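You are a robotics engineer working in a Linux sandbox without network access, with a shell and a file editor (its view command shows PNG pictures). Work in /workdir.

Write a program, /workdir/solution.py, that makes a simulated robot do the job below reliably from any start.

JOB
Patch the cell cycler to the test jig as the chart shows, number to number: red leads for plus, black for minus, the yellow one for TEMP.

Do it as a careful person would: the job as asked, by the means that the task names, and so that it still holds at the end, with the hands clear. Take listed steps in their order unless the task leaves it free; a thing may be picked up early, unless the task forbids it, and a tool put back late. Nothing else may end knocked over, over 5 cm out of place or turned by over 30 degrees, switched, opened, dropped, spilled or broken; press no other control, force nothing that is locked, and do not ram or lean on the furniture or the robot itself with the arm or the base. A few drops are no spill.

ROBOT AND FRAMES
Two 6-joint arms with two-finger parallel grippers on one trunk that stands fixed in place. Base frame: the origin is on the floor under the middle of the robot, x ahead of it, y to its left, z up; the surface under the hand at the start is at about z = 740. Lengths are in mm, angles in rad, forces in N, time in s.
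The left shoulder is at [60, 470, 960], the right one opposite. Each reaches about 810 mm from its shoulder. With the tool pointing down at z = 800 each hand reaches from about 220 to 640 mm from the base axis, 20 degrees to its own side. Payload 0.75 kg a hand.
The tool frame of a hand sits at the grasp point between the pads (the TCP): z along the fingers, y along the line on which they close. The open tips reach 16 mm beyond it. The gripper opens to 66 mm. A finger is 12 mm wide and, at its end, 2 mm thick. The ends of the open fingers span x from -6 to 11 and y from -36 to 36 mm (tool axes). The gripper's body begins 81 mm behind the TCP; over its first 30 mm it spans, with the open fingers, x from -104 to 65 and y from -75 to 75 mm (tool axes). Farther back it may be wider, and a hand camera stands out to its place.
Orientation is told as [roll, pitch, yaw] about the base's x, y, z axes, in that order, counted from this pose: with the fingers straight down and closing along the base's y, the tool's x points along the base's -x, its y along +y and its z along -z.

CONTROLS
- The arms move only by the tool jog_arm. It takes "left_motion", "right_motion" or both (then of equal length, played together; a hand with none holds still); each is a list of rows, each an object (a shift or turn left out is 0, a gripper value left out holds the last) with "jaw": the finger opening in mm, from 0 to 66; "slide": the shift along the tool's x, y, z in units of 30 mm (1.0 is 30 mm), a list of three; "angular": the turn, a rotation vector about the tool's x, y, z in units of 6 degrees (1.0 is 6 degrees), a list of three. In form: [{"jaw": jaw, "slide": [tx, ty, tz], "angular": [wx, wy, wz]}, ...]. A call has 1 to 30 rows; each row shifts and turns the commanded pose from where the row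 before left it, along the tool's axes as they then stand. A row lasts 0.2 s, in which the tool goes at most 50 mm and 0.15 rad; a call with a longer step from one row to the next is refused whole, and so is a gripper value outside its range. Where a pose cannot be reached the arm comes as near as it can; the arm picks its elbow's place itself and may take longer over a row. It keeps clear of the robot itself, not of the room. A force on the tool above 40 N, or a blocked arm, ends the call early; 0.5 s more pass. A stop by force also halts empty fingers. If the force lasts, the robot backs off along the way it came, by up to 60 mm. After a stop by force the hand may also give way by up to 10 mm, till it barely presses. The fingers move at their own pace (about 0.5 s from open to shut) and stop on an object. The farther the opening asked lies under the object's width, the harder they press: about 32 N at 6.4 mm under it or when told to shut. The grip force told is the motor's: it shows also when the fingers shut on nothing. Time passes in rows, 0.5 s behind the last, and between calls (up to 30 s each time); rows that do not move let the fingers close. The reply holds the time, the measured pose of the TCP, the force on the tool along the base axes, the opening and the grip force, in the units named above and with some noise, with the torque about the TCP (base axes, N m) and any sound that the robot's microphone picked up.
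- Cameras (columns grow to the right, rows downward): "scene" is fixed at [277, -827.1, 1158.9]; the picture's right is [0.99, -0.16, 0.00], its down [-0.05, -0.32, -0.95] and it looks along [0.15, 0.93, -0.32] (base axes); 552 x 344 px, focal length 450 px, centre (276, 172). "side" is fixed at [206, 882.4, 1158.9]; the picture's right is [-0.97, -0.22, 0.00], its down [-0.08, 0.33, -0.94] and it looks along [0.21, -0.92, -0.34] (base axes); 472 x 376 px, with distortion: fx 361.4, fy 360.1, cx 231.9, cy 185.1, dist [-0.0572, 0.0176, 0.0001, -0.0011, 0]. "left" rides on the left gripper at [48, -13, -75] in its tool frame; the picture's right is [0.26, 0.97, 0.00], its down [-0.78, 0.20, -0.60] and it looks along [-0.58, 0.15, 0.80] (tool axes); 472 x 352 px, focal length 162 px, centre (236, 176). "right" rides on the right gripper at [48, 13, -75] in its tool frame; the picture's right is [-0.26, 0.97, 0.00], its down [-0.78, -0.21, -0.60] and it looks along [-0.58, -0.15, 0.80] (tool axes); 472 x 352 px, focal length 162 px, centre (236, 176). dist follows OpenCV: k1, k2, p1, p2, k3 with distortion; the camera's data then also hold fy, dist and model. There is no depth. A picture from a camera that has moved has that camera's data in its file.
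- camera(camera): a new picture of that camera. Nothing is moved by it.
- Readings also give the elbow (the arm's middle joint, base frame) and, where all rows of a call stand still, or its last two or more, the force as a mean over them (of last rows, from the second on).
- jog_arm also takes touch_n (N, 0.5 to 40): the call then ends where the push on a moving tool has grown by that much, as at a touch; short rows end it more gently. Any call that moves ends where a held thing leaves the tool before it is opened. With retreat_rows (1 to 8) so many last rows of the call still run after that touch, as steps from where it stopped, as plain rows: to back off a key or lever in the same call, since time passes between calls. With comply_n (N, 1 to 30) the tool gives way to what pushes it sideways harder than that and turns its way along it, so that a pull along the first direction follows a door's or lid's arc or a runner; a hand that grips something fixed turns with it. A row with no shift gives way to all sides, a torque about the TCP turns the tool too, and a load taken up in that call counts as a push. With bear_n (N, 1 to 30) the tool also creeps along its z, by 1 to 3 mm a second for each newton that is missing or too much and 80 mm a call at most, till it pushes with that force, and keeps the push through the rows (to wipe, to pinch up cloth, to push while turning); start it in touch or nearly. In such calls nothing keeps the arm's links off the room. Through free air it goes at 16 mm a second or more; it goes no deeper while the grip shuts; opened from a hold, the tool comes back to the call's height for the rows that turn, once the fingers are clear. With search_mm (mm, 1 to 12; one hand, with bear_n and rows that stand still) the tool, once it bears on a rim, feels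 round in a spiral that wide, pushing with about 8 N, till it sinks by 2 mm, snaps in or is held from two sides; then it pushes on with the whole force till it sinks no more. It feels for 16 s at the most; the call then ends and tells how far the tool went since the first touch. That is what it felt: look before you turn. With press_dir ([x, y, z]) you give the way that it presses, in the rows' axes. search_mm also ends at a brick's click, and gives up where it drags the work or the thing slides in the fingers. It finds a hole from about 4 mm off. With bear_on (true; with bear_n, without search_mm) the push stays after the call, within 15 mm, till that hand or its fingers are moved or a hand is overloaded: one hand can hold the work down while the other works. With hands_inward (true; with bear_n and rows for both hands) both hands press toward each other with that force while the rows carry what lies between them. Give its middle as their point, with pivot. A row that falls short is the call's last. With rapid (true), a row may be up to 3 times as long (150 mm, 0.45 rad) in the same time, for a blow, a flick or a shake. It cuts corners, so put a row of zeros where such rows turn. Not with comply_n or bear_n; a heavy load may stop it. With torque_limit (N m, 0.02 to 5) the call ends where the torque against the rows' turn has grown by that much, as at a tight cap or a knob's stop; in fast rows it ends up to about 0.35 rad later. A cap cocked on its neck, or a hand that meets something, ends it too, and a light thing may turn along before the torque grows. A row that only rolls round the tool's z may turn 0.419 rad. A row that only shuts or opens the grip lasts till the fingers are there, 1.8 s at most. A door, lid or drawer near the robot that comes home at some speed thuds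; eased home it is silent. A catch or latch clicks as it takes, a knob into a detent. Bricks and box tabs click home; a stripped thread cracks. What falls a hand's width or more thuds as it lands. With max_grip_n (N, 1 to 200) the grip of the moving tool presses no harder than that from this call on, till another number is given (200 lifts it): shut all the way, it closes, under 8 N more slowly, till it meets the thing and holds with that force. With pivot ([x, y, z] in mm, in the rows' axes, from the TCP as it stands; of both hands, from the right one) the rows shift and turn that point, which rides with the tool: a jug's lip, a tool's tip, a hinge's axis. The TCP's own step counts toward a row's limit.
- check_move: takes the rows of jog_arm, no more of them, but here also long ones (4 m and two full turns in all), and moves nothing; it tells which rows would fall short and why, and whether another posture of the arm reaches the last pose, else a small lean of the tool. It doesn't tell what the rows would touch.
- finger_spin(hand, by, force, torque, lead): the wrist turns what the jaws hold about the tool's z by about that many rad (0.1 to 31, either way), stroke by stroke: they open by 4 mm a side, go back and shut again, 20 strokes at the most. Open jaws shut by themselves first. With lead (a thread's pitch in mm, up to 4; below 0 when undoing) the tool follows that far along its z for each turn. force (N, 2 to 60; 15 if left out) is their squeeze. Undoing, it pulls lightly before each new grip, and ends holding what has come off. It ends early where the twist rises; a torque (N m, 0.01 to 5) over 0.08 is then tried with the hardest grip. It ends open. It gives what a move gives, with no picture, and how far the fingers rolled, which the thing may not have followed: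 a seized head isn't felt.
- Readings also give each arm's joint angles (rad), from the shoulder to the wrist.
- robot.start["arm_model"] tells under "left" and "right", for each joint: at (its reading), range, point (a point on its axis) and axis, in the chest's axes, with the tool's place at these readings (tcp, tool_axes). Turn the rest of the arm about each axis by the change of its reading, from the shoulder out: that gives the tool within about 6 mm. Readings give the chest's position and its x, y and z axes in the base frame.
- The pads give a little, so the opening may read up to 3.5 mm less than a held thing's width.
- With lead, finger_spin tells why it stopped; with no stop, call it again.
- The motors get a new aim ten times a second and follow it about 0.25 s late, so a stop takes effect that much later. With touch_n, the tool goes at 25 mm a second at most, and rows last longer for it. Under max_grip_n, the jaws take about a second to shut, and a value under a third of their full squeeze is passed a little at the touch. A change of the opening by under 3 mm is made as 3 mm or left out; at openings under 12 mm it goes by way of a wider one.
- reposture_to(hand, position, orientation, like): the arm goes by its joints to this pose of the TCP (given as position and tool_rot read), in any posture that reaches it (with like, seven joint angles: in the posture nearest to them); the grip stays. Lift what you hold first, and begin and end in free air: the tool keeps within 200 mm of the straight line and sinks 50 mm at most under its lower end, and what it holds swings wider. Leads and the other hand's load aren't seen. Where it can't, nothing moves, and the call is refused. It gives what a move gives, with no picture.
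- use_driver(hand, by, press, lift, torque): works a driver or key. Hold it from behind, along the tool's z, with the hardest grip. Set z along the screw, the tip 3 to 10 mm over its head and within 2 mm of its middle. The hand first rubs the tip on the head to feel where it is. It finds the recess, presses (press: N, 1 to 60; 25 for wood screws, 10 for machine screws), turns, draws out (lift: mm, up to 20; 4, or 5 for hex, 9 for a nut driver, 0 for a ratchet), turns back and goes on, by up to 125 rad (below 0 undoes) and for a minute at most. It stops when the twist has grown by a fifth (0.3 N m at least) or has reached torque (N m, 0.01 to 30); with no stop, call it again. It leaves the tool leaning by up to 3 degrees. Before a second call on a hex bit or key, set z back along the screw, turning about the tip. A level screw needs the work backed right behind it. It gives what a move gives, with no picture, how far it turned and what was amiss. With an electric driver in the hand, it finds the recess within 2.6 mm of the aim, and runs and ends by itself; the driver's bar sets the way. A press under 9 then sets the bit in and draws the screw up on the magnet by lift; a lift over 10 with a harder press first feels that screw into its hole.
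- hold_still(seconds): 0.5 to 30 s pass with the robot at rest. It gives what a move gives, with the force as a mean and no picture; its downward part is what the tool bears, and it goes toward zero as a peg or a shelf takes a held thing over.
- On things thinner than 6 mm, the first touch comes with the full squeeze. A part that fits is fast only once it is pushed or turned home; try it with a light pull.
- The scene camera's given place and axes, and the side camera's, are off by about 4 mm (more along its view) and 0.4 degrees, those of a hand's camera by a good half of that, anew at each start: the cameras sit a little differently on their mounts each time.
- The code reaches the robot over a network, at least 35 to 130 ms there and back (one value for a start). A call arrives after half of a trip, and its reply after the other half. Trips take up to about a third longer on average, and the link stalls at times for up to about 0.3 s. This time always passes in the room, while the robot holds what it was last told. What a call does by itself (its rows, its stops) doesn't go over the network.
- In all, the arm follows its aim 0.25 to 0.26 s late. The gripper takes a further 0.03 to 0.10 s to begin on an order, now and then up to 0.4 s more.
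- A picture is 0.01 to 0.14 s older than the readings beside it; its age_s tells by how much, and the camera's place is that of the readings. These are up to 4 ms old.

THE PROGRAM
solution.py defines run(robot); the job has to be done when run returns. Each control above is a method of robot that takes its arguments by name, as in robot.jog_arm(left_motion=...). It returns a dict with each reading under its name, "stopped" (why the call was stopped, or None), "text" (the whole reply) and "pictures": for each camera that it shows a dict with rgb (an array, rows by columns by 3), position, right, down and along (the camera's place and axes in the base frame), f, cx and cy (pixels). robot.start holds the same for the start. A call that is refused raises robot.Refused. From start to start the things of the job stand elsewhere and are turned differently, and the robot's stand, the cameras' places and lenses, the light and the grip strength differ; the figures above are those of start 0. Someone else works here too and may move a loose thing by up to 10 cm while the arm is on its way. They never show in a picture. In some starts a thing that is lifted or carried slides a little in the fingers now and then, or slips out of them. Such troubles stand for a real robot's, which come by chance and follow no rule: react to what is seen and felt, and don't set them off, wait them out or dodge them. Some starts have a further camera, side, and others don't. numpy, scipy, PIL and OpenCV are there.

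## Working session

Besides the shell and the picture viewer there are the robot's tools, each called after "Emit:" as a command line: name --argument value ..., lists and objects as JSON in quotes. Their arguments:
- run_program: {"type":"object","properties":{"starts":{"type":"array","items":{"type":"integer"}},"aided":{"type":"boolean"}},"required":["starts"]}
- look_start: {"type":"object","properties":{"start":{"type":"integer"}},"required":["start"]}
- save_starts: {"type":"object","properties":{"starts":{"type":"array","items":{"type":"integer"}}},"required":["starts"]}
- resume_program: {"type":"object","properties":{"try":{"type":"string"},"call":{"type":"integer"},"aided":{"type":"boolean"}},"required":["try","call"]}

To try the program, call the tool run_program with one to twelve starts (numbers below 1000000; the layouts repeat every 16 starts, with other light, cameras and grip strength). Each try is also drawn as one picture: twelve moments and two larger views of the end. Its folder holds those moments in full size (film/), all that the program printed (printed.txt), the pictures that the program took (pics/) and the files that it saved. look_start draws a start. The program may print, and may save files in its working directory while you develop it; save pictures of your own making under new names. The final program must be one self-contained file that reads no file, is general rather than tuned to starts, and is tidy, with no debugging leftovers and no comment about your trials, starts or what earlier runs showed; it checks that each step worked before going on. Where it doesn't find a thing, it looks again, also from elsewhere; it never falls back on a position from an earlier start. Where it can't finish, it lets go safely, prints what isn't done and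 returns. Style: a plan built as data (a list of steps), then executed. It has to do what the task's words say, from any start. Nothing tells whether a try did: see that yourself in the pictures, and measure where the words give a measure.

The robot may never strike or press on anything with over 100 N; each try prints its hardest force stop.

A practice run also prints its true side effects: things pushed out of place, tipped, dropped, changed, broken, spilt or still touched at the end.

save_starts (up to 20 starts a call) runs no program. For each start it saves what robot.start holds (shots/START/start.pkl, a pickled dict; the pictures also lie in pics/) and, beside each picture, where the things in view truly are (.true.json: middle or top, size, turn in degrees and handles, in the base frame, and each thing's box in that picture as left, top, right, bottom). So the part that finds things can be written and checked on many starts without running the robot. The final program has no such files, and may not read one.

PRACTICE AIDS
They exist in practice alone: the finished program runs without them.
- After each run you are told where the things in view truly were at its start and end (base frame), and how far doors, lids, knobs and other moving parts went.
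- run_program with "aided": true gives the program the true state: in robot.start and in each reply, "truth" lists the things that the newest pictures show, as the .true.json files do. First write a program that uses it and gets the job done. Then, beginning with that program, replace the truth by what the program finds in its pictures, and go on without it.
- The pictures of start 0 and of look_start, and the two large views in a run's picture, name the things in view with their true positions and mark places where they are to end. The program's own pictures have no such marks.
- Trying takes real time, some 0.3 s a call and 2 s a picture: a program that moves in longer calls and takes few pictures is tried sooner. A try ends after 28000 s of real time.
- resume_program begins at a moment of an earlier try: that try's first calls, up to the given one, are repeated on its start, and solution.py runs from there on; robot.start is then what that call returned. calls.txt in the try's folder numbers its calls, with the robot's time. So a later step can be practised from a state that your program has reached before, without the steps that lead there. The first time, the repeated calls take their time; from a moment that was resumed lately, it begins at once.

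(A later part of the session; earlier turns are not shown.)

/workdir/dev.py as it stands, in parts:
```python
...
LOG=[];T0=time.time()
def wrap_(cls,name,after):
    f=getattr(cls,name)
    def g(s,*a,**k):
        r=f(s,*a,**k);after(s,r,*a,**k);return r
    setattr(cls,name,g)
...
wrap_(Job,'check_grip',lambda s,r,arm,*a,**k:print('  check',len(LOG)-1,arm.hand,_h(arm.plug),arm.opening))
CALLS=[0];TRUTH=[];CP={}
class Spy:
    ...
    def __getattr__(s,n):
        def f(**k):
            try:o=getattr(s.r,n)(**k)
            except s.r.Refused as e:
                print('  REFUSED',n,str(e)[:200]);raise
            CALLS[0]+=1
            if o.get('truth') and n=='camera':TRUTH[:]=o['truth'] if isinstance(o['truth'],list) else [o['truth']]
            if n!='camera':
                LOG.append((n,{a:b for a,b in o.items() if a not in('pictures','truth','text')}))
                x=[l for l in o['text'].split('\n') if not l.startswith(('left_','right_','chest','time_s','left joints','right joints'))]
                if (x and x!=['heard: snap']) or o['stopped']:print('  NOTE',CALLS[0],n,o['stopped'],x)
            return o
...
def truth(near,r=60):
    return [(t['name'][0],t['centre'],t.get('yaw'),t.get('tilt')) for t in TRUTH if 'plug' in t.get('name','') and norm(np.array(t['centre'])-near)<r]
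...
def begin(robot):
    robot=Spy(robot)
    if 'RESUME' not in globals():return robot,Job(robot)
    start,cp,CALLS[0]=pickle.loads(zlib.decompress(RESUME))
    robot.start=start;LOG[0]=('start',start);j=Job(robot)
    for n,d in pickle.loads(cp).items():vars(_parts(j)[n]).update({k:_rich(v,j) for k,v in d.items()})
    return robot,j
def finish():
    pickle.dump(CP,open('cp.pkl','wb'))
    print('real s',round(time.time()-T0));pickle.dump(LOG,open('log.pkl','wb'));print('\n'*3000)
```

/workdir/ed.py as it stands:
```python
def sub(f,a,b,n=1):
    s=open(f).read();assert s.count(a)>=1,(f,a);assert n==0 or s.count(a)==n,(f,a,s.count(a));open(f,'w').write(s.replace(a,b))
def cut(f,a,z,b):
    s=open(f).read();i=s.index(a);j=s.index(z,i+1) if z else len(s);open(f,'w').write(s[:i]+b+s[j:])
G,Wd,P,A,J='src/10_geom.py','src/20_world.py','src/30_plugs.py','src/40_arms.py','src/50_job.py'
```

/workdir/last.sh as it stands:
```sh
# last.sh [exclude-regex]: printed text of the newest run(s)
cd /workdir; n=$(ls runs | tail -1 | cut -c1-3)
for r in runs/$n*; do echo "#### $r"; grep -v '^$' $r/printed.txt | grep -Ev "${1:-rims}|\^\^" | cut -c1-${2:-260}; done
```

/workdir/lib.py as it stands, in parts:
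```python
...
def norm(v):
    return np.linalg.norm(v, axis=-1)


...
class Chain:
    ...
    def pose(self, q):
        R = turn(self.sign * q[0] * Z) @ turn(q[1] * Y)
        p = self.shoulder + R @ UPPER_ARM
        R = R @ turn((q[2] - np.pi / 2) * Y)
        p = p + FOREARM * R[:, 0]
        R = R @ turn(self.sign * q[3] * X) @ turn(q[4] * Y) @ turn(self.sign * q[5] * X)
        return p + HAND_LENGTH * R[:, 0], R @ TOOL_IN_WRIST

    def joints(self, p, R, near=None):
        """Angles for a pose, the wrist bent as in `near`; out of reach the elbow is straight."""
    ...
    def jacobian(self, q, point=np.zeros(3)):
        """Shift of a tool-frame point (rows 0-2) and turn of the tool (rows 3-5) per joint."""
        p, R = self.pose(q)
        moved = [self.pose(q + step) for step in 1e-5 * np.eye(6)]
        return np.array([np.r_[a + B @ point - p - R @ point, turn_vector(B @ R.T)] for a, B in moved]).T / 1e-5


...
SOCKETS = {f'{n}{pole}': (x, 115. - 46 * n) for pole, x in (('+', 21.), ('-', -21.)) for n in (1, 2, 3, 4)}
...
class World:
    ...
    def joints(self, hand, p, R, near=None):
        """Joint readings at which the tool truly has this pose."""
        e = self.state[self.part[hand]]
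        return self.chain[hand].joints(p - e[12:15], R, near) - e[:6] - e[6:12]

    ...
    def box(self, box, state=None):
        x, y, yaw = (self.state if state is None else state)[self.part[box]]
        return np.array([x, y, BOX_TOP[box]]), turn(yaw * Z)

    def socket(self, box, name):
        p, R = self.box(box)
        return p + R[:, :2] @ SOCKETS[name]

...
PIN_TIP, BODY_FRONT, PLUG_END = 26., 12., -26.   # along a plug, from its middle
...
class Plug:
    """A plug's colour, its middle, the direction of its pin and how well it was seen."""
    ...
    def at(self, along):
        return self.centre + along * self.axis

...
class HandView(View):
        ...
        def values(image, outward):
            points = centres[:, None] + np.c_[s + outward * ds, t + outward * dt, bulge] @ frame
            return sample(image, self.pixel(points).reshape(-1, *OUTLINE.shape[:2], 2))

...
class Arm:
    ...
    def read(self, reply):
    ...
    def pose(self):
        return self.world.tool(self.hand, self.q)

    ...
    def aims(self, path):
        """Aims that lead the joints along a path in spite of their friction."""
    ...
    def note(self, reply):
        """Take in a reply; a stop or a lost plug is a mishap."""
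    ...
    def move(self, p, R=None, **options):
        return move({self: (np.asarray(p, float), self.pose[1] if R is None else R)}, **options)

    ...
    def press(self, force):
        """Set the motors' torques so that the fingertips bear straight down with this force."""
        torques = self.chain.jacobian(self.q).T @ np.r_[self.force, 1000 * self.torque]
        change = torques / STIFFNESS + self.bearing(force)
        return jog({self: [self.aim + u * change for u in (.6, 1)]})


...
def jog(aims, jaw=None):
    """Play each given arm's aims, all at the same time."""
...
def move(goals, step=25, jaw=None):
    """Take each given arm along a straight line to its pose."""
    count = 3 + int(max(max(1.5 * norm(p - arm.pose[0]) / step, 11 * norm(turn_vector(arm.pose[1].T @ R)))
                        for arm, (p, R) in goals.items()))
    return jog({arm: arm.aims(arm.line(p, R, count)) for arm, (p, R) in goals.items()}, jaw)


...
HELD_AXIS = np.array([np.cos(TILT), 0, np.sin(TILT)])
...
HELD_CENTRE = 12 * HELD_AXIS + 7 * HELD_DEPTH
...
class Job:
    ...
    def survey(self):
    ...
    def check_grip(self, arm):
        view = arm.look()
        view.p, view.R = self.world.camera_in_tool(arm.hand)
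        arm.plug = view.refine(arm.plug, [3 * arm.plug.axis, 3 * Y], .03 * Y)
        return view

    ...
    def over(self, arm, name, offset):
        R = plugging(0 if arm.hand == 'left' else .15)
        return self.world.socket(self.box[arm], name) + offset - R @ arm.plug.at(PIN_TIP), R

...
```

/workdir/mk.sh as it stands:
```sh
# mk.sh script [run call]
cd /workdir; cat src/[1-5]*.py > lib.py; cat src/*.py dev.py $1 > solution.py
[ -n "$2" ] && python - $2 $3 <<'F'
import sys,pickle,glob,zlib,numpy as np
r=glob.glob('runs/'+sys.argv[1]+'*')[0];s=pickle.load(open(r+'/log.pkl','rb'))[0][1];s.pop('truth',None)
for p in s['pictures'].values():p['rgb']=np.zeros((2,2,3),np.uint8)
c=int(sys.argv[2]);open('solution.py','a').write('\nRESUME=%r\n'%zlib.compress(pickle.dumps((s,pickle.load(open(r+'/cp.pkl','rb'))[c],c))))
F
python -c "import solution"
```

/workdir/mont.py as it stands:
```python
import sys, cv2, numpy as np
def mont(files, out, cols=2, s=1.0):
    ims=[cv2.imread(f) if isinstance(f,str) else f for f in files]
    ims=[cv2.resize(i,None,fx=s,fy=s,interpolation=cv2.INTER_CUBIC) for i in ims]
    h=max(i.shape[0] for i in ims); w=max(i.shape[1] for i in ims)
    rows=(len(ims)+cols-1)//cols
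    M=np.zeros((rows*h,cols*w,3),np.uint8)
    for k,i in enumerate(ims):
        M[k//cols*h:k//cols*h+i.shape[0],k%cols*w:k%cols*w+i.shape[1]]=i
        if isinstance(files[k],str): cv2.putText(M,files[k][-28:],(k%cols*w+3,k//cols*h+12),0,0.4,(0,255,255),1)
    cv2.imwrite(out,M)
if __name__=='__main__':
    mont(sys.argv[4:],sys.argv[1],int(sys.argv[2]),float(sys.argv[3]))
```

```bash
cd /workdir && python - <<'E'
from dbg import *
L=pickle.load(open('runs/014_start0/log.pkl','rb'))
for t,o in L:
    if t=='jog_arm':print(o['time_s'],*[o[h+k] for h in('left','right') for k in('_position','_force')])
E
cat > e1.py <<'E'
def tr(j,a,name,tag=''):
    j.check_grip(a);p,R=a.pose;print('  T',tag,a.hand,a.tip-j.world.socket(j.box[a],name),57*(R@a.plug.axis)[:2],a.force,truth(p,40))
def run(robot):
  robot,j=begin(robot);name='1+'
  try:
    for off in ([4,0,0],[-4,0,0],[0,3,0],[2,-3,0]):
      for a in j.arms.values():
        j.check_grip(a);bias=np.zeros(3);print('OFF',off)
        for k in range(3):
            path=[j.world.joints(a.hand,*j.over(a,name,off-bias+h*Z),a.q) for h in (10,10,8,6,4.5,3.5)]
            jog({a:a.aims(path)});miss=a.tip-j.world.socket(j.box[a],name)-off-3.5*Z;bias+=.8*miss
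            if norm(miss[:2])<1.2:break
        tr(j,a,name,'before');t=LOG[-2][1]['time_s']
        r=robot.jog_arm(**{a.hand+'_motion':[{}]*5},bear_n=22,search_mm=6,press_dir=HELD_AXIS.tolist());a.read(r);print('   took',r['time_s']-t)
        try:a.note(r)
        except Mishap:pass
        tr(j,a,name,'after')
        for f in (-8,-14,-20,-24):
            a.press(f);z=a.tip-j.world.socket(j.box[a],name);print('   pull',f,z,a.force)
            if z[2]>0:break
  except Exception:
    print(traceback.format_exc())
  finish()
E
sh mk.sh e1.py 013_start0 56
```

```text
117.0 [559.4, 285.5, 852.8] [-3.7, 1.7, 3.2] [582.0, 1.6, 832.9] [6.7, 9.8, -5.0]
118.0 [559.4, 286.6, 847.8] [-2.9, 1.5, 3.4] [582.1, 1.6, 833.0] [7.4, 8.9, -4.1]
126.0 [556.6, 285.8, 833.8] [-3.4, -0.9, 3.0] [582.0, 2.4, 835.9] [-0.9, -0.7, -0.2]
127.9 [556.6, 285.9, 833.8] [1.5, -1.0, -0.3] [581.3, 3.2, 820.5] [-7.3, -9.5, 11.5]
128.8 [556.6, 285.8, 833.9] [0.5, 0.4, -1.0] [582.0, 3.2, 820.0] [-2.5, -5.5, 12.8]
132.8 [556.6, 286.0, 833.8] [0.5, -0.7, -0.7] [582.2, 3.7, 806.4] [-2.0, 0.3, 2.5]
```

Emit:
resume_program --try "013_start0" --call 56 --aided true

```text
start 0: the program ran to its end; ended at 302 s after 78 calls; force stops 1, the hardest at 40 N; side effects: patch red a is still touched; patch red b is still touched; picture: runs/015_start0/film.png
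truly, at the start (base frame, mm): red lead middle [297.0, 329.0, 742.0]; red plug middle [412.0, 335.0, 746.0], turned 85.0 degrees; red plug middle [409.0, 302.0, 746.0], turned 85.0 degrees; black lead middle [304.0, 254.0, 742.0]; black plug middle [418.0, 265.0, 746.0], turned 88.0 degrees; black plug middle [417.0, 232.0, 746.0], turned 88.0 degrees; red lead middle [312.0, 187.0, 742.0]; red plug middle [425.0, 200.0, 746.0], turned 88.0 degrees; red plug middle [425.0, 167.0, 746.0], turned 88.0 degrees; black lead middle [284.0, 102.0, 742.0]; black plug middle [397.0, 129.0, 746.0], turned 97.0 degrees; black plug middle [397.0, 96.0, 746.0], turned 90.0 degrees; yellow lead middle [296.0, 57.0, 743.0]; yellow plug middle [407.0, 63.0, 746.0], turned 82.0 degrees; yellow plug middle [411.0, 29.0, 746.0], turned 84.0 degrees; red lead middle [312.0, -16.0, 742.0]
truly, at the end (base frame, mm): red lead middle [297.0, 329.0, 742.0]; red plug middle [412.0, 335.0, 746.0], turned 85.0 degrees; red plug middle [409.0, 302.0, 746.0], turned 85.0 degrees; black lead middle [304.0, 254.0, 742.0]; black plug middle [418.0, 265.0, 746.0], turned 88.0 degrees; black plug middle [417.0, 232.0, 746.0], turned 88.0 degrees; red lead middle [635.0, 147.0, 830.0]; red plug middle [581.0, -1.0, 827.0], turned -40.0 degrees; red plug middle [575.0, 265.0, 874.0], turned -83.0 degrees; black lead middle [284.0, 102.0, 742.0]; black plug middle [397.0, 129.0, 746.0], turned 97.0 degrees; black plug middle [397.0, 96.0, 746.0], turned 90.0 degrees; yellow lead middle [296.0, 57.0, 743.0]; yellow plug middle [407.0, 63.0, 746.0], turned 82.0 degrees; yellow plug middle [411.0, 29.0, 746.0], turned 84.0 degrees; red lead middle [312.0, -16.0, 742.0]
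```

```bash
cd /workdir && sh last.sh 'rims|check' 400 | sed 's/stopped in row . ([a-z]* hand): //; s/; the commanded pose is now the measured one//; s/, .stopped in row.*//'
```

```text
#### runs/015_start0
OFF [4, 0, 0]
  T before left [8.1 2.5 6.9] [ 0.5 -0. ] [-1.8  1.   2.7] [('r', [558.0, 279.0, 842.0], -82.0, 1)]
  NOTE 62 jog_arm None ['the left tool went since the first touch: [-7.8, -5.8, -0.7]']
   took 17.89999999999999
  T after left [ 2.3 -5.3 -0.1] [ 3.  -2.5] [ -2.4 -12.2  12. ] [('r', [552.0, 273.0, 833.0], -84.0, 7)]
   pull -8 [5.8 7.1 4.2] [ 2.9 -0.8 -4.5]
OFF [4, 0, 0]
  T before right [ 7.1 -5.1  2.8] [0.1 1.1] [-6.3 -8.   3.4] [('r', [585.0, 1.0, 811.0], -41.0, 1)]
  NOTE 70 jog_arm None ['the right tool went since the first touch: [5.6, 1.6, -4.2]']
   took 17.799999999999983
  T after right [14.3 -3.4 -0.6] [ 1.9 -0.3] [10.9  7.5  8.8] [('r', [591.0, 4.0, 807.0], -16.0, 12)]
   pull -8 [8.5 3.6 6.2] [ 7.1  9.  -3.4]
OFF [-4, 0, 0]
  T before left [-6.6  3.3 -0.8] [1.7 0.1] [-9.5  5.8 15.4] [('r', [543.0, 280.0, 833.0], -81.0, 6)]
  NOTE 78 jog_arm None ['the left tool went since the first touch: [8.4, 9.6, 0.1]']
   took 12.700000000000017
  T after left [ 1.5 13.  -0.7] [ 1.4 -0.4] [-9.5  4.  12.3] [('r', [552.0, 290.0, 833.0], -81.0, 3)]
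   pull -8 [ 2.5 14.5  0.3] [-0.3  0.6 -2.8]
OFF [-4, 0, 0]
  T before right [-1.4 -2.8 -2.1] [ 0.9 -0.8] [-3.1 -2.7  6.5] [('r', [575.0, 5.0, 806.0], -15.0, 22)]
  NOTE 86 jog_arm the force on the tool passed its limit at 40 N (the readings are from after the stop) ['the right tool went since the first touch: [3.2, -0.2, -16.0]', 'stops so far: 1, the hardest at 40 N'
   took 12.100000000000023
  NOTE 87 reposture_to None ['stops so far: 1, the hardest at 40 N']
  NOTE 88 reposture_to None ['stops so far: 1, the hardest at 40 N']
  T after right [  3.7  -4.  -20.3] [2.7 1.2] [ 1.9  2.3 -1.2] [('r', [577.0, 4.0, 794.0], -34.0, 65)]
  NOTE 90 jog_arm None ['stops so far: 1, the hardest at 40 N']
   pull -8 [  4.4  -3.7 -18.2] [ 0.8  1.2 -4.2]
  NOTE 91 jog_arm None ['stops so far: 1, the hardest at 40 N']
   pull -14 [10.   3.1 11.5] [ 2.4  2.6 -4.4]
OFF [0, 3, 0]
  NOTE 93 jog_arm None ['stops so far: 1, the hardest at 40 N']
  NOTE 94 jog_arm None ['stops so far: 1, the hardest at 40 N']
  NOTE 95 jog_arm None ['stops so far: 1, the hardest at 40 N']
  T before left [1.1 0.7 5.7] [0.2 0. ] [-3.8  2.1  1.9] [('r', [551.0, 278.0, 839.0], -81.0, 2)]
  NOTE 97 jog_arm it sank and bears again, or is held from two sides ['the left tool went since the first touch: [1.2, -0.1, -12.8]', 'heard: snap', 'stops so far: 1, the hardest at 40 N'
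   took 4.699999999999989
  NOTE 98 reposture_to None ['stops so far: 1, the hardest at 40 N']
  NOTE 99 reposture_to None ['stops so far: 1, the hardest at 40 N']
  T after left [  4.1   0.1 -15. ] [ 2.4 -0. ] [-3.1  1.2  0.8] [('r', [553.0, 277.0, 819.0], -82.0, 2)]
  NOTE 101 jog_arm None ['stops so far: 1, the hardest at 40 N']
   pull -8 [  4.  -0. -15.] [-4.3 -0.6 -6.7]
  NOTE 102 jog_arm None ['stops so far: 1, the hardest at 40 N']
   pull -14 [  4.  -0. -15.] [ -4.    2.1 -10. ]
  NOTE 103 jog_arm None ['stops so far: 1, the hardest at 40 N']
   pull -20 [  4.1  -0.2 -13.9] [ -2.5   0.2 -15.6]
  NOTE 104 jog_arm None ['stops so far: 1, the hardest at 40 N']
   pull -24 [  4.1  -0.1 -13.4] [ -2.6  -0.1 -17.3]
OFF [0, 3, 0]
  NOTE 106 jog_arm None ['stops so far: 1, the hardest at 40 N']
  NOTE 107 jog_arm None ['heard: pop', 'stops so far: 1, the hardest at 40 N']
  NOTE 108 jog_arm None ['stops so far: 1, the hardest at 40 N']
  T before right [0.  6.7 3.8] [0.5 1.5] [0.3 2.4 1.7] [('r', [574.0, 16.0, 818.0], -47.0, 70)]
  NOTE 110 jog_arm None ['right hand out of reach, approached as far as the arm can: row 5 (row 5: joint 2 at its end (1 is at the shoulder); short by 0.0 mm and 0.0 rad)', 'the right tool went since the first touch: [-5.3, -4.1, -0.4]', 'stops so far: 1, the hardest at 40 N']
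   took 18.900000000000006
  T after right [ -5.    2.3 -22.9] [1.6 2.4] [-3.4 -7.6 13.2] [('r', [568.0, 11.0, 794.0], -43.0, 69)]
  NOTE 112 jog_arm None ['stops so far: 1, the hardest at 40 N']
   pull -8 [ -8.   -1.8 -22.9] [ 7.   8.2 -5.3]
  NOTE 113 jog_arm None ['stops so far: 1, the hardest at 40 N']
   pull -14 [-1.7  3.8 10. ] [ 5.2  6.9 -4.5]
OFF [2, -3, 0]
  NOTE 115 jog_arm None ['stops so far: 1, the hardest at 40 N']
  NOTE 116 jog_arm None ['stops so far: 1, the hardest at 40 N']
  NOTE 117 jog_arm None ['stops so far: 1, the hardest at 40 N']
  T before left [ 2.2 -5.7  5.8] [0.2 1.4] [-4.3  2.7  2.6] [('r', [552.0, 271.0, 839.0], -84.0, 9)]
  NOTE 119 jog_arm it sank and bears again, or is held from two sides ['the left tool went since the first touch: [5.2, 3.7, -18.7]', 'stops so far: 1, the hardest at 40 N'
   took 17.099999999999994
  NOTE 120 reposture_to None ['stops so far: 1, the hardest at 40 N']
  NOTE 121 reposture_to None ['stops so far: 1, the hardest at 40 N']
  T after left [ 11.7   0.  -21.6] [3.4 1.2] [-2.8  0.8 -0.6] [('r', [559.0, 273.0, 818.0], -84.0, 68)]
  NOTE 123 jog_arm None ['stops so far: 1, the hardest at 40 N']
   pull -8 [ 12.1   0.5 -21.1] [-0.4  1.2 -3.4]
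  NOTE 124 jog_arm None ['stops so far: 1, the hardest at 40 N']
   pull -14 [17.7 -1.7 -6.1] [ 0.3 -1.2 -3.2]
  NOTE 125 jog_arm None ['stops so far: 1, the hardest at 40 N']
   pull -20 [28.9 -6.8 26.3] [ 0.6  0.2 -3.6]
OFF [2, -3, 0]
  NOTE 127 jog_arm None ['stops so far: 1, the hardest at 40 N']
  NOTE 128 jog_arm None ['stops so far: 1, the hardest at 40 N']
  NOTE 129 jog_arm None ['stops so far: 1, the hardest at 40 N']
  T before right [ 1.8 -4.9  2.8] [-0.   2.7] [-5.9 -6.   3.6] [('r', [576.0, 3.0, 817.0], -48.0, 71)]
  NOTE 131 jog_arm None ['the right tool went since the first touch: [-0.9, -5.2, -0.1]', 'stops so far: 1, the hardest at 40 N']
   took 19.19999999999999
  T after right [  4.8  -9.8 -20.8] [1.4 4. ] [2.5 5.9 8.8] [('r', [578.0, -3.0, 793.0], -45.0, 70)]
  NOTE 133 jog_arm None ['stops so far: 1, the hardest at 40 N']
   pull -8 [  4.  -13.9 -18.5] [ 6.2  9.9 -5.6]
  NOTE 134 jog_arm None ['stops so far: 1, the hardest at 40 N']
   pull -14 [ 8.6 -6.8 12.7] [ 2.4  4.1 -4.7]
real s 368
```

```bash
cd /workdir && python - <<'E'
from ed import *
sub('dev.py',"not l.startswith(('left_',","not l.startswith(('stops so far','stopped in row','left_',")
sub('dev.py',"CALLS=[0];","""JOINTS=[]
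wrap_(Arm,'read',lambda s,r,reply:hasattr(s,'aim') and JOINTS.append((s.hand,CALLS[0],s.q,s.aim,s.force,s.torque,[f.name for f in traceback.extract_stack()[-7:-2]])))
CALLS=[0];""")
sub('dev.py',"    pickle.dump(CP,","    pickle.dump(JOINTS,open('joints.pkl','wb'));pickle.dump(CP,")
E
cat > e1.py <<'E'
def trim(a,goal,cost):
    Jm=a.chain.jacobian(a.q,a.plug.at(PIN_TIP));err=goal-a.tip
    A=np.r_[Jm[:2]/.1,Jm[2:3]/2,Jm[3:5]/.02,np.diag(1/np.array(cost))];b=np.r_[err[:2]/.1,err[2]/2,np.zeros(8)]
    dq=np.linalg.lstsq(A,b,rcond=None)[0]
    return a.aims([a.q+u*dq for u in (.6,1)])
def run(robot):
  robot,j=begin(robot);rng=np.random.default_rng(1)
  try:
    j.survey();arms=list(j.arms.values())
    for a in arms:a.plug=Plug('red',HELD_CENTRE,HELD_AXIS)
    for n,name in enumerate(list(SOCKETS)*2):
        if name=='TEMP':continue
        d=rng.choice([60,-50])
        move({a:j.over(a,name,[d,0,52]) for a in arms})
        move({a:j.over(a,name,[0,0,54]) for a in arms})
        G={a:j.world.socket(j.box[a],name)+45*Z for a in arms};out={a:[a.tip-G[a]] for a in arms}
        move({a:j.over(a,name,[0,0,45]) for a in arms},step=8)
        for a in arms:out[a].append(a.tip-G[a])
        for k in range(3):
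            jog({a:trim(a,G[a],[1e-6,1e-6,1e-6,.1,.1,.1] if n%2 else [.004,1e-6,1e-6,.03,.03,.03]) for a in arms})
            for a in arms:out[a].append(a.tip-G[a])
        for a in arms:print(name,n%2,a.hand[0],*out[a],57*(a.pose[1]@HELD_AXIS)[:2],a.q[4])
  except Exception:
    print(traceback.format_exc())
  finish()
E
sh mk.sh e1.py
```

```text
(no output)
```

Emit:
run_program --starts '[0]' --aided true

```text
start 0: the program ran to its end; ended at 199 s after 118 calls; force stops 0; side effects: none; picture: runs/016_start0/film.png
truly, at the start (base frame, mm): red lead middle [297.0, 329.0, 742.0]; red plug middle [412.0, 335.0, 746.0], turned 85.0 degrees; red plug middle [409.0, 302.0, 746.0], turned 85.0 degrees; black lead middle [304.0, 254.0, 742.0]; black plug middle [418.0, 265.0, 746.0], turned 88.0 degrees; black plug middle [417.0, 232.0, 746.0], turned 88.0 degrees; red lead middle [312.0, 187.0, 742.0]; red plug middle [425.0, 200.0, 746.0], turned 88.0 degrees; red plug middle [425.0, 167.0, 746.0], turned 88.0 degrees; black lead middle [284.0, 102.0, 742.0]; black plug middle [397.0, 129.0, 746.0], turned 97.0 degrees; black plug middle [397.0, 96.0, 746.0], turned 90.0 degrees; yellow lead middle [296.0, 57.0, 743.0]; yellow plug middle [407.0, 63.0, 746.0], turned 82.0 degrees; yellow plug middle [411.0, 29.0, 746.0], turned 84.0 degrees; red lead middle [312.0, -16.0, 742.0]
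truly, at the end (base frame, mm): red lead middle [297.0, 329.0, 742.0]; red plug middle [412.0, 335.0, 746.0], turned 85.0 degrees; red plug middle [409.0, 302.0, 746.0], turned 85.0 degrees; black lead middle [304.0, 254.0, 742.0]; black plug middle [418.0, 265.0, 746.0], turned 88.0 degrees; black plug middle [417.0, 232.0, 746.0], turned 88.0 degrees; red lead middle [312.0, 187.0, 742.0]; red plug middle [425.0, 200.0, 746.0], turned 88.0 degrees; red plug middle [425.0, 167.0, 746.0], turned 88.0 degrees; black lead middle [284.0, 102.0, 742.0]; black plug middle [397.0, 129.0, 746.0], turned 97.0 degrees; black plug middle [397.0, 96.0, 746.0], turned 90.0 degrees; yellow lead middle [296.0, 57.0, 743.0]; yellow plug middle [407.0, 63.0, 746.0], turned 82.0 degrees; yellow plug middle [411.0, 29.0, 746.0], turned 84.0 degrees; red lead middle [312.0, -16.0, 742.0]
```

```bash
cd /workdir && sh last.sh | cut -c1-118 | sort -k2,3 -s
```

```text
1+ 0 l [0.7 1.6 8.7] [-0.8  1.1 -1.9] [-0.2 -0.2 -1.6] [-0.4  0.3 -1.9] [ 0.2  0.4 -0.6] [0.8 0.8] 0.5186457699514483
3+ 0 l [ 0.2 -0.2  6.4] [-0.3  0.2 -0.7] [-0.4  0.4 -1.6] [-0.5 -0.4 -2. ] [-0.6 -0.4 -1.8] [0.3 0.4] 0.63116892395951
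1- 0 l [-0.4 -0.2  8.9] [-1.3 -0.8 -0.8] [ 0.4  1.8 -1.5] [-1.9 -0.8 -3.4] [-0.2  0.9 -1. ] [0.8 1. ] 0.59000117528979
3- 0 l [-0.4 -1.4  8.6] [-0.4  0.6 -0.3] [-1.   0.2 -3. ] [-1.2  0.5 -2.6] [-1.   0.5 -2.2] [0.2 0.6] 0.67968155892667
2+ 0 l [ 0.2 -3.4 10.3] [-1.6 -2.3 -0.3] [-1.2  1.7 -0.3] [-1.9  0.1 -1.3] [-1.8 -0.5 -2.4] [-0.1  1.1] 0.574829101815
4+ 0 l [-1.5 -2.9 10.1] [-2.3 -2.6 -1.1] [-1.7  1.5 -0.6] [-1.8  1.4 -1. ] [-2.4  1.3 -3.9] [-0.3  1.1] 0.713672279740
2- 0 l [-0.2 -3.7  8.8] [-2.2 -2.3 -1. ] [-1.6  1.3 -1.5] [-1.6  1.  -1.1] [-1.3 -1.2 -0.9] [0.2 1.7] 0.62702060360060
4- 0 l [-2.9 -2.3  7.9] [-0.5 -2.4 -1.6] [-0.4  1.2 -2.1] [-2.9 -1.1 -2.5] [-1.  -0.1 -0.2] [0.7 1.2] 0.76339199438523
1+ 0 r [-0.3  1.6  8.8] [0.1 0.7 3.3] [ 1.  -0.7  2.1] [0.7 1.1 2. ] [ 0.  -1.9 -1.2] [-0.8  0.7] 0.7665024303638387
3+ 0 r [-0.5 -1.   9.3] [ 1.2 -0.9  1.1] [0.1 1.7 0.7] [-0.4  0.7  0.2] [ 0.8 -0.9 -0. ] [-0.1  0.2] 0.576569136719260
1- 0 r [-0.6 -1.6  8.8] [-0.5  0.2 -0.7] [-0.4  0.6 -0.7] [ 1.1 -1.4 -1.1] [ 0.5 -0.3 -1.3] [-0.4  0.9] 0.762443015797
3- 0 r [0.4 0.3 8. ] [-0.4  0.3 -1.3] [ 0.3 -0.7 -0.4] [ 0.  -0.8 -0.9] [-0.9  0.3 -1.4] [ 0.8 -1.2] 0.616483667145132
2+ 0 r [-2.7 -5.7  8.3] [-2.6 -5.   1. ] [4.  0.6 6.2] [3.4 1.2 5.3] [3.6 1.8 5.7] [1.6 1.3] 0.6100672787260848
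4+ 0 r [-1.5 -6.3  9. ] [-1.2 -6.9 -3.1] [1.6 5.6 3. ] [3.6 0.9 3.7] [ 3.8 -1.1  3.1] [1.  3.2] 0.4926939200832745
2- 0 r [-2.1 -6.2  9.2] [-1.8 -4.1 -0.4] [ 6.2 -0.3  5.6] [5.2 0.  4.5] [4.2 0.  3.6] [1.3 1.1] 0.6359381635389676
4- 0 r [-0.5 -6.5  7.2] [-0.6 -6.2 -0. ] [ 5.4 -0.9  5. ] [4.  1.7 3.4] [3.1 2.4 2.7] [1.  1.6] 0.5200609426344045
2+ 1 l [0.7 0.1 8.2] [-0.2  0.5 -1.1] [-0.8  0.3 -2.2] [-1.4  0.1 -2.5] [-1.  -0.2 -2.4] [0.1 0. ] 0.5669465915142923
4+ 1 l [-1.2  0.9  8.8] [-0.3  1.4  0.2] [-0.7 -0.3 -3.1] [-0.1  0.6 -2.6] [-0.2 -0.4 -3. ] [-0.2 -0.5] 0.682272024795
2- 1 l [0.1 1.  9.2] [-0.7  0.2 -0.5] [-1.1 -0.2 -0.8] [-1.   0.4 -0.7] [-0.2  0.8  0.6] [0.7 0.6] 0.6335635846666656
4- 1 l [1.  0.5 9.8] [-0.2  0.8 -1.4] [-1.6 -0.4 -3.8] [-0.  -0.1 -1.9] [-0.   0.1 -2.1] [0.4 0.1] 0.7440015918614564
1+ 1 l [-2.7 -1.5 10.1] [-2.8 -2.5 -0.8] [0.2 3.2 1.6] [-0.3  1.3 -1.2] [-0.2  1.  -1.3] [0.1 0.3] 0.516154815211758
3+ 1 l [-0.  -2.9  9.4] [-1.1 -1.2 -1.4] [ 0.2  2.3 -1.4] [-0.1  1.3 -1.7] [-0.3  1.3 -2. ] [0.2 0.2] 0.63946650980237
1- 1 l [ 0.8 -1.5 11.2] [-0.1 -1.6  0.3] [ 0.1  2.9 -0.1] [-0.3  1.4 -1.5] [-0.9  0.7 -2.2] [-0.1  0.1] 0.574348314576
3- 1 l [-1.6 -2.   9.6] [-1.2 -1.6 -0.2] [-0.9  1.9 -2.7] [-0.7  1.9 -3.2] [-0.8  1.8 -3. ] [-0.2  1. ] 0.690842126255
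2+ 1 r [-0.6  1.  10. ] [1.  0.1 1.5] [ 0.   0.1 -0.3] [ 0.   0.2 -0.4] [ 0.   0.3 -0.5] [-0.4  0.6] 0.653653320888305
4+ 1 r [-0.2 -0.9  8.9] [-0.3  0.5  1.5] [ 0.5 -1.   1. ] [ 0.6  0.8 -0.3] [ 0.6  1.4 -0.2] [0.1 0.1] 0.50899184759453
2- 1 r [ 0.4 -0.1  7.7] [-1.2  0.9 -1.5] [-1.3 -1.4 -3.3] [-0.3 -0.7 -2.4] [ 0.7  2.4 -0.4] [1.2 0.6] 0.67426923232049
4- 1 r [ 0.8 -1.8  9.4] [1.3 0.5 1.7] [-0.   1.4  0.1] [ 0.6 -0.   0.2] [-0.8  1.  -0.9] [-0.3  0.1] 0.551979864349569
1+ 1 r [-2.  -4.4 10. ] [-3.6 -3.8 -0.7] [ 2.9  5.2 10. ] [2.7 4.2 9.1] [3.2 3.5 8.4] [2.3 4. ] 0.723016657807343
3+ 1 r [-1.5 -5.8  9.5] [-1.9 -5.  -0.1] [2.4 6.8 8.2] [2.  4.4 6.5] [2.6 2.8 6.2] [1.6 2.6] 0.5552621831504262
1- 1 r [-1.  -5.9  9.1] [-1.9 -7.   0.8] [2.7 3.8 8.2] [2.5 3.7 7.6] [2.6 4.2 7.8] [2.2 1.3] 0.7212585969030272
3- 1 r [-1.7 -6.4  9. ] [-2.2 -4.  -0.4] [1.9 3.2 5.6] [2.4 3.4 6. ] [2.5 2.1 5.9] [2.  2.9] 0.6054765799805684
  NOTE 71 jog_arm None ['right hand out of reach, approached as far as the arm can: row 12 (row 12: joint 2 at its end
#### runs/016_start0
real s 115
```

```bash
cd /workdir && grep NOTE runs/016*/printed.txt; python - <<'E'
from dbg import *
np.set_printoptions(precision=0,formatter={'float':lambda x:'%5.1f'%x if abs(x)<100 else '%5d'%x})
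Jn=pickle.load(open('runs/016_start0/joints.pkl','rb'))
for h in('left','right'):
    R=[x for x in Jn if x[0]==h]
    for a,b in zip(R,R[1:]):
        if 29<=b[1]<47 or 69<b[1]<77:print(h[0],b[1],'daim',1e3*(b[3]-a[3]),'dq',1e3*(b[2]-a[2]),'lag',1e3*(b[2]-b[3]))
E
```

```text
  NOTE 71 jog_arm None ['right hand out of reach, approached as far as the arm can: row 12 (row 12: joint 2 at its end (1 is at the shoulder); short by 5.0 mm and 0.0 rad)']
l 29 daim [  179 -85.3  54.8   228   116 -81.2] dq [  177 -59.0  52.4   230   110 -86.6] lag [ -3.2  31.6   3.4   8.3  -8.6  -6.3]
l 30 daim [-88.0   124  -186  59.6 -81.2  -139] dq [-82.8  98.1  -179  57.7 -70.0  -137] lag [  1.9   5.0  10.1   6.4   2.6  -4.1]
l 31 daim [  6.7  19.9  22.3 -53.9  15.5  61.4] dq [  1.6  18.9   9.3 -51.3   6.2  58.1] lag [ -3.2   4.1  -2.9   9.0  -6.7  -7.4]
l 32 daim [  0.0   0.0   0.0  -2.0   0.0   0.0] dq [  1.4   1.5   0.6   1.6   0.7  -1.6] lag [ -1.8   5.6  -2.3  12.6  -6.0  -8.9]
l 33 daim [  0.0   0.0   0.0  -5.2   0.0   1.7] dq [  1.1  -0.0   1.4  -1.2   1.0   2.4] lag [ -0.7   5.6  -0.9  16.6  -5.0  -8.2]
l 34 daim [  0.0   0.0   0.0  -6.2   5.4   9.9] dq [ -0.3   0.2   4.1 -22.4   0.4  22.0] lag [ -1.0   5.9   3.2   0.4 -10.0   3.8]
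l 35 daim [  169 -71.0  30.3   158   119 -42.9] dq [  169 -36.7  31.2   164   124 -49.8] lag [ -1.2  40.1   4.1   6.4  -4.5  -3.1]
l 36 daim [-90.1   122  -183  61.2 -74.4  -143] dq [-83.9  92.3  -175  49.4 -60.8  -125] lag [  4.9  10.2  11.9  -5.4   9.1  14.4]
l 37 daim [  0.0  18.5  22.3 -46.3  -1.1  54.2] dq [ -1.8  11.4   7.1 -27.7  -7.0  26.4] lag [  3.1   3.2  -3.2  13.3   3.2 -13.4]
l 38 daim [  0.0   0.0   0.0   2.2   0.0   0.0] dq [ -0.8   1.1   1.2  -2.6  -1.5   7.9] lag [  2.2   4.3  -2.0   8.5   1.7  -5.5]
l 39 daim [  5.9   0.0   0.0  -4.7   0.0   0.0] dq [  1.7   1.6   1.5 -11.2   0.8   9.0] lag [ -2.0   5.9  -0.5   2.1   2.5   3.5]
l 40 daim [  1.4   0.0   0.0 -10.5  13.3   0.0] dq [  3.2   1.5   0.8  -9.6   8.2   3.3] lag [ -0.2   7.4   0.4   3.0  -2.7   6.8]
l 41 daim [  157 -57.7 -11.0   128   123 -17.5] dq [  153 -25.2   4.1   126   118 -22.1] lag [ -3.7  39.9  15.5   1.5  -7.4   2.2]
l 42 daim [-89.8   121  -165  62.9 -66.4  -144] dq [-80.3  84.8  -165  64.0 -46.7  -145] lag [  5.8   3.0  16.2   2.5  12.2   0.9]
l 43 daim [  0.3  17.1  21.9 -39.5  -2.4  47.7] dq [ -3.7  15.1   5.4 -26.7 -10.0  37.8] lag [  1.8   1.0  -0.4  15.4   4.6  -8.9]
l 44 daim [  0.0   0.0   0.0   2.5  -7.6   0.0] dq [ -0.3   5.2   1.8  -9.8 -10.7   8.0] lag [  1.5   6.2   1.5   3.1   1.5  -0.9]
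l 45 daim [  0.0   0.0   0.0 -10.5  12.0  10.6] dq [ -0.4  -0.4   2.1  -8.8   3.0  10.2] lag [  1.1   5.8   3.6   4.8  -7.4  -1.3]
l 46 daim [  0.0   0.0   0.0   0.0 -16.1   0.0] dq [  0.2   1.0  -1.0  -0.3  -3.3   1.5] lag [  1.3   6.9   2.6   4.5   5.4   0.2]
l 70 daim [  0.0   0.0   0.0   0.0   0.0   0.0] dq [ -0.3  -0.1   1.0  -1.6  -1.0   0.5] lag [ -0.4   9.1  -1.1   4.7  -6.9  -0.3]
l 71 daim [ -405 -25.8  -2.5  -222  -328 -41.3] dq [ -393 -28.2   9.4  -213  -307 -42.2] lag [ 12.3   6.7  10.8  13.1  14.1  -1.2]
l 72 daim [ 77.7  -169   251  -149  85.2   223] dq [ 71.2  -142   239  -131  70.3   197] lag [  5.8  34.3  -0.7  31.6  -0.8 -28.0]
l 73 daim [ -7.0  58.8   3.8 -49.6   0.0  55.3] dq [ -0.5  25.1   3.9 -56.2   1.9  64.2] lag [ 12.3   0.7  -0.6  25.0   1.1 -19.1]
l 74 daim [  0.0   0.0   0.0  -0.9  30.5   9.4] dq [ -3.4   1.3   0.7  -9.6  25.6  16.0] lag [  8.9   2.0   0.2  16.3  -3.8 -12.5]
l 75 daim [  0.0   0.0   0.0  -4.3 -23.5   0.0] dq [ -2.8   3.3  -1.3  -6.0 -17.0  -1.8] lag [  6.1   5.3  -1.1  14.6   2.7 -14.4]
l 76 daim [  0.0   0.0   0.0  -2.9  -5.6  -3.2] dq [ -0.0   0.5  -0.4  -1.7  -1.0  -1.2] lag [  6.1   5.8  -1.5  15.9   7.3 -12.3]
r 29 daim [ 27.2  -307   516  -286 -88.7   359] dq [ 25.9  -258   490  -277 -79.5   344] lag [ -1.0  54.2  -7.7  10.1   0.5  -9.9]
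r 30 daim [-81.2   146  -226   141 -28.4  -217] dq [-75.3  96.5  -200   122 -27.5  -193] lag [  4.9   4.6  18.6  -8.7   1.4  14.0]
r 31 daim [  0.0  15.5   2.6 -32.0  -7.0  38.0] dq [ -2.3  17.2  -1.5 -23.1  -5.3  25.4] lag [  2.6   6.2  14.5   0.2   3.1   1.4]
r 32 daim [  0.0   0.0   0.0  16.8   0.0 -10.8] dq [ -0.4   1.6  -2.8  18.0   0.9  -6.3] lag [  2.1   7.8  11.7   1.4   4.0   5.9]
r 33 daim [  0.0   0.0   0.0   0.0   0.0   0.0] dq [ -0.3  -0.4   1.0  -0.3  -1.6   1.0] lag [  1.8   7.4  12.7   1.0   2.3   6.9]
r 34 daim [  0.0   0.0   0.0   0.0   0.0   0.0] dq [  0.1   0.4  -0.5   0.1   0.1  -0.1] lag [  1.9   7.9  12.1   1.1   2.5   6.8]
r 35 daim [ 20.3  -258   421  -280 -33.4   338] dq [ 16.8  -221   416  -282 -33.8   336] lag [ -1.5  45.1   6.9  -1.1   2.0   5.3]
r 36 daim [-82.2   135  -208   139 -45.7  -213] dq [-76.9  92.7  -193   125 -41.8  -197] lag [  3.8   2.8  22.6 -15.1   5.9  21.6]
r 37 daim [  0.0  16.7   2.0 -39.4  -4.2  45.4] dq [ -2.4  18.6  -3.1 -30.2  -6.3  31.9] lag [  1.4   4.7  17.5  -5.9   3.8   8.1]
r 38 daim [  5.6   0.0   0.0   4.4  -4.5  -3.6] dq [  2.3   1.0  -1.8   3.4  -5.3  -1.3] lag [ -1.9   5.6  15.6  -6.8   2.9  10.5]
r 39 daim [  0.0   0.0   0.0   2.3  17.9   0.0] dq [  0.9   0.4  -1.4  11.7   7.2  -6.1] lag [ -1.0   6.0  14.2   2.6  -7.7   4.4]
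r 40 daim [ -5.5   0.0   0.0   0.0   0.0   0.0] dq [ -2.0   1.5  -1.5  -1.0   3.0  -2.3] lag [  2.5   7.5  12.8   1.6  -4.7   2.1]
r 41 daim [ 11.8  -233   372  -278 -20.9   321] dq [ 11.3  -194   360  -276 -15.8   321] lag [  1.9  45.9   1.1   3.5   0.4   2.0]
r 42 daim [-82.1   129  -202   137 -59.3  -209] dq [-83.8  85.1  -179   115 -62.5  -184] lag [  0.2   1.4  23.5 -18.7  -2.8  26.7]
r 43 daim [  7.0  17.9   1.9 -47.2  11.8  53.1] dq [  5.2  19.2  -6.0 -23.7   9.5  23.2] lag [ -1.7   2.7  15.5   4.7  -5.2  -3.2]
r 44 daim [  0.0   0.0   0.0   0.0   5.6   0.0] dq [  0.4   2.9  -0.7  -6.1   9.0   6.8] lag [ -1.2   5.6  14.8  -1.4  -1.8   3.5]
r 45 daim [  0.0   0.0   0.0   0.0 -13.3  -7.8] dq [  0.3   4.1  -5.7   7.1  -5.6 -10.3] lag [ -0.9   9.7   9.2   5.7   5.9   1.0]
r 46 daim [  0.0   0.0   0.0  21.6   0.0 -10.1] dq [ -0.2   0.1  -0.1  -3.1  -2.2   7.2] lag [ -1.2   9.8   9.1 -18.9   3.7  18.3]
r 70 daim [  0.0   0.0   0.0   5.2 -16.5  -4.2] dq [  0.7  -0.4   0.1   9.7  -6.7  -9.5] lag [ -1.9   5.2  11.8  -1.3   1.6   2.4]
r 71 daim [ 49.5   731 -1493   893   379 -1090] dq [ 48.8   618 -1259   812   285  -970] lag [ -2.5  -107   246 -82.9 -92.1   122]
r 72 daim [ 77.2  -376   666  -288  -159   425] dq [ 74.4  -241   477  -233 -83.7   340] lag [ -5.3  28.2  56.5 -28.4 -16.1  37.8]
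r 73 daim [ -0.2  64.1 -14.9  -6.5   3.6  11.5] dq [  3.0  17.7   0.0 -13.9  -2.8  21.9] lag [ -2.0 -18.2  71.4 -35.8 -22.5  48.2]
r 74 daim [  0.0   0.0   0.0 -79.6 -47.5  69.2] dq [ -0.3   0.8  -6.3 -67.7 -36.7  57.5] lag [ -2.3 -17.5  65.1 -23.8 -11.7  36.6]
r 75 daim [  0.0   0.0   0.0  19.7  20.9  14.4] dq [  0.5   1.1  -0.4   0.8   8.8  25.3] lag [ -1.8 -16.4  64.7 -42.8 -23.8  47.5]
r 76 daim [  0.0   0.0   0.0  -3.3   3.9  25.9] dq [ -1.6  -0.3   2.9  -2.5   0.1  27.5] lag [ -3.5 -16.7  67.6 -41.9 -27.6  49.0]
```

```bash
cd /workdir && ls runs/013_start1/film && python -c "
import cv2
im=cv2.imread('runs/013_start1/film.png');print(im.shape);h=im.shape[0];cv2.imwrite('v/m.png',im[int(h*.55):])"
```

```text
00_0s.png
01_14s.png
02_30s.png
03_40s.png
04_56s.png
05_73s.png
06_90s.png
07_101s.png
08_114s.png
09_120s.png
10_135s.png
11_150s.png
(1000, 1280, 3)
```

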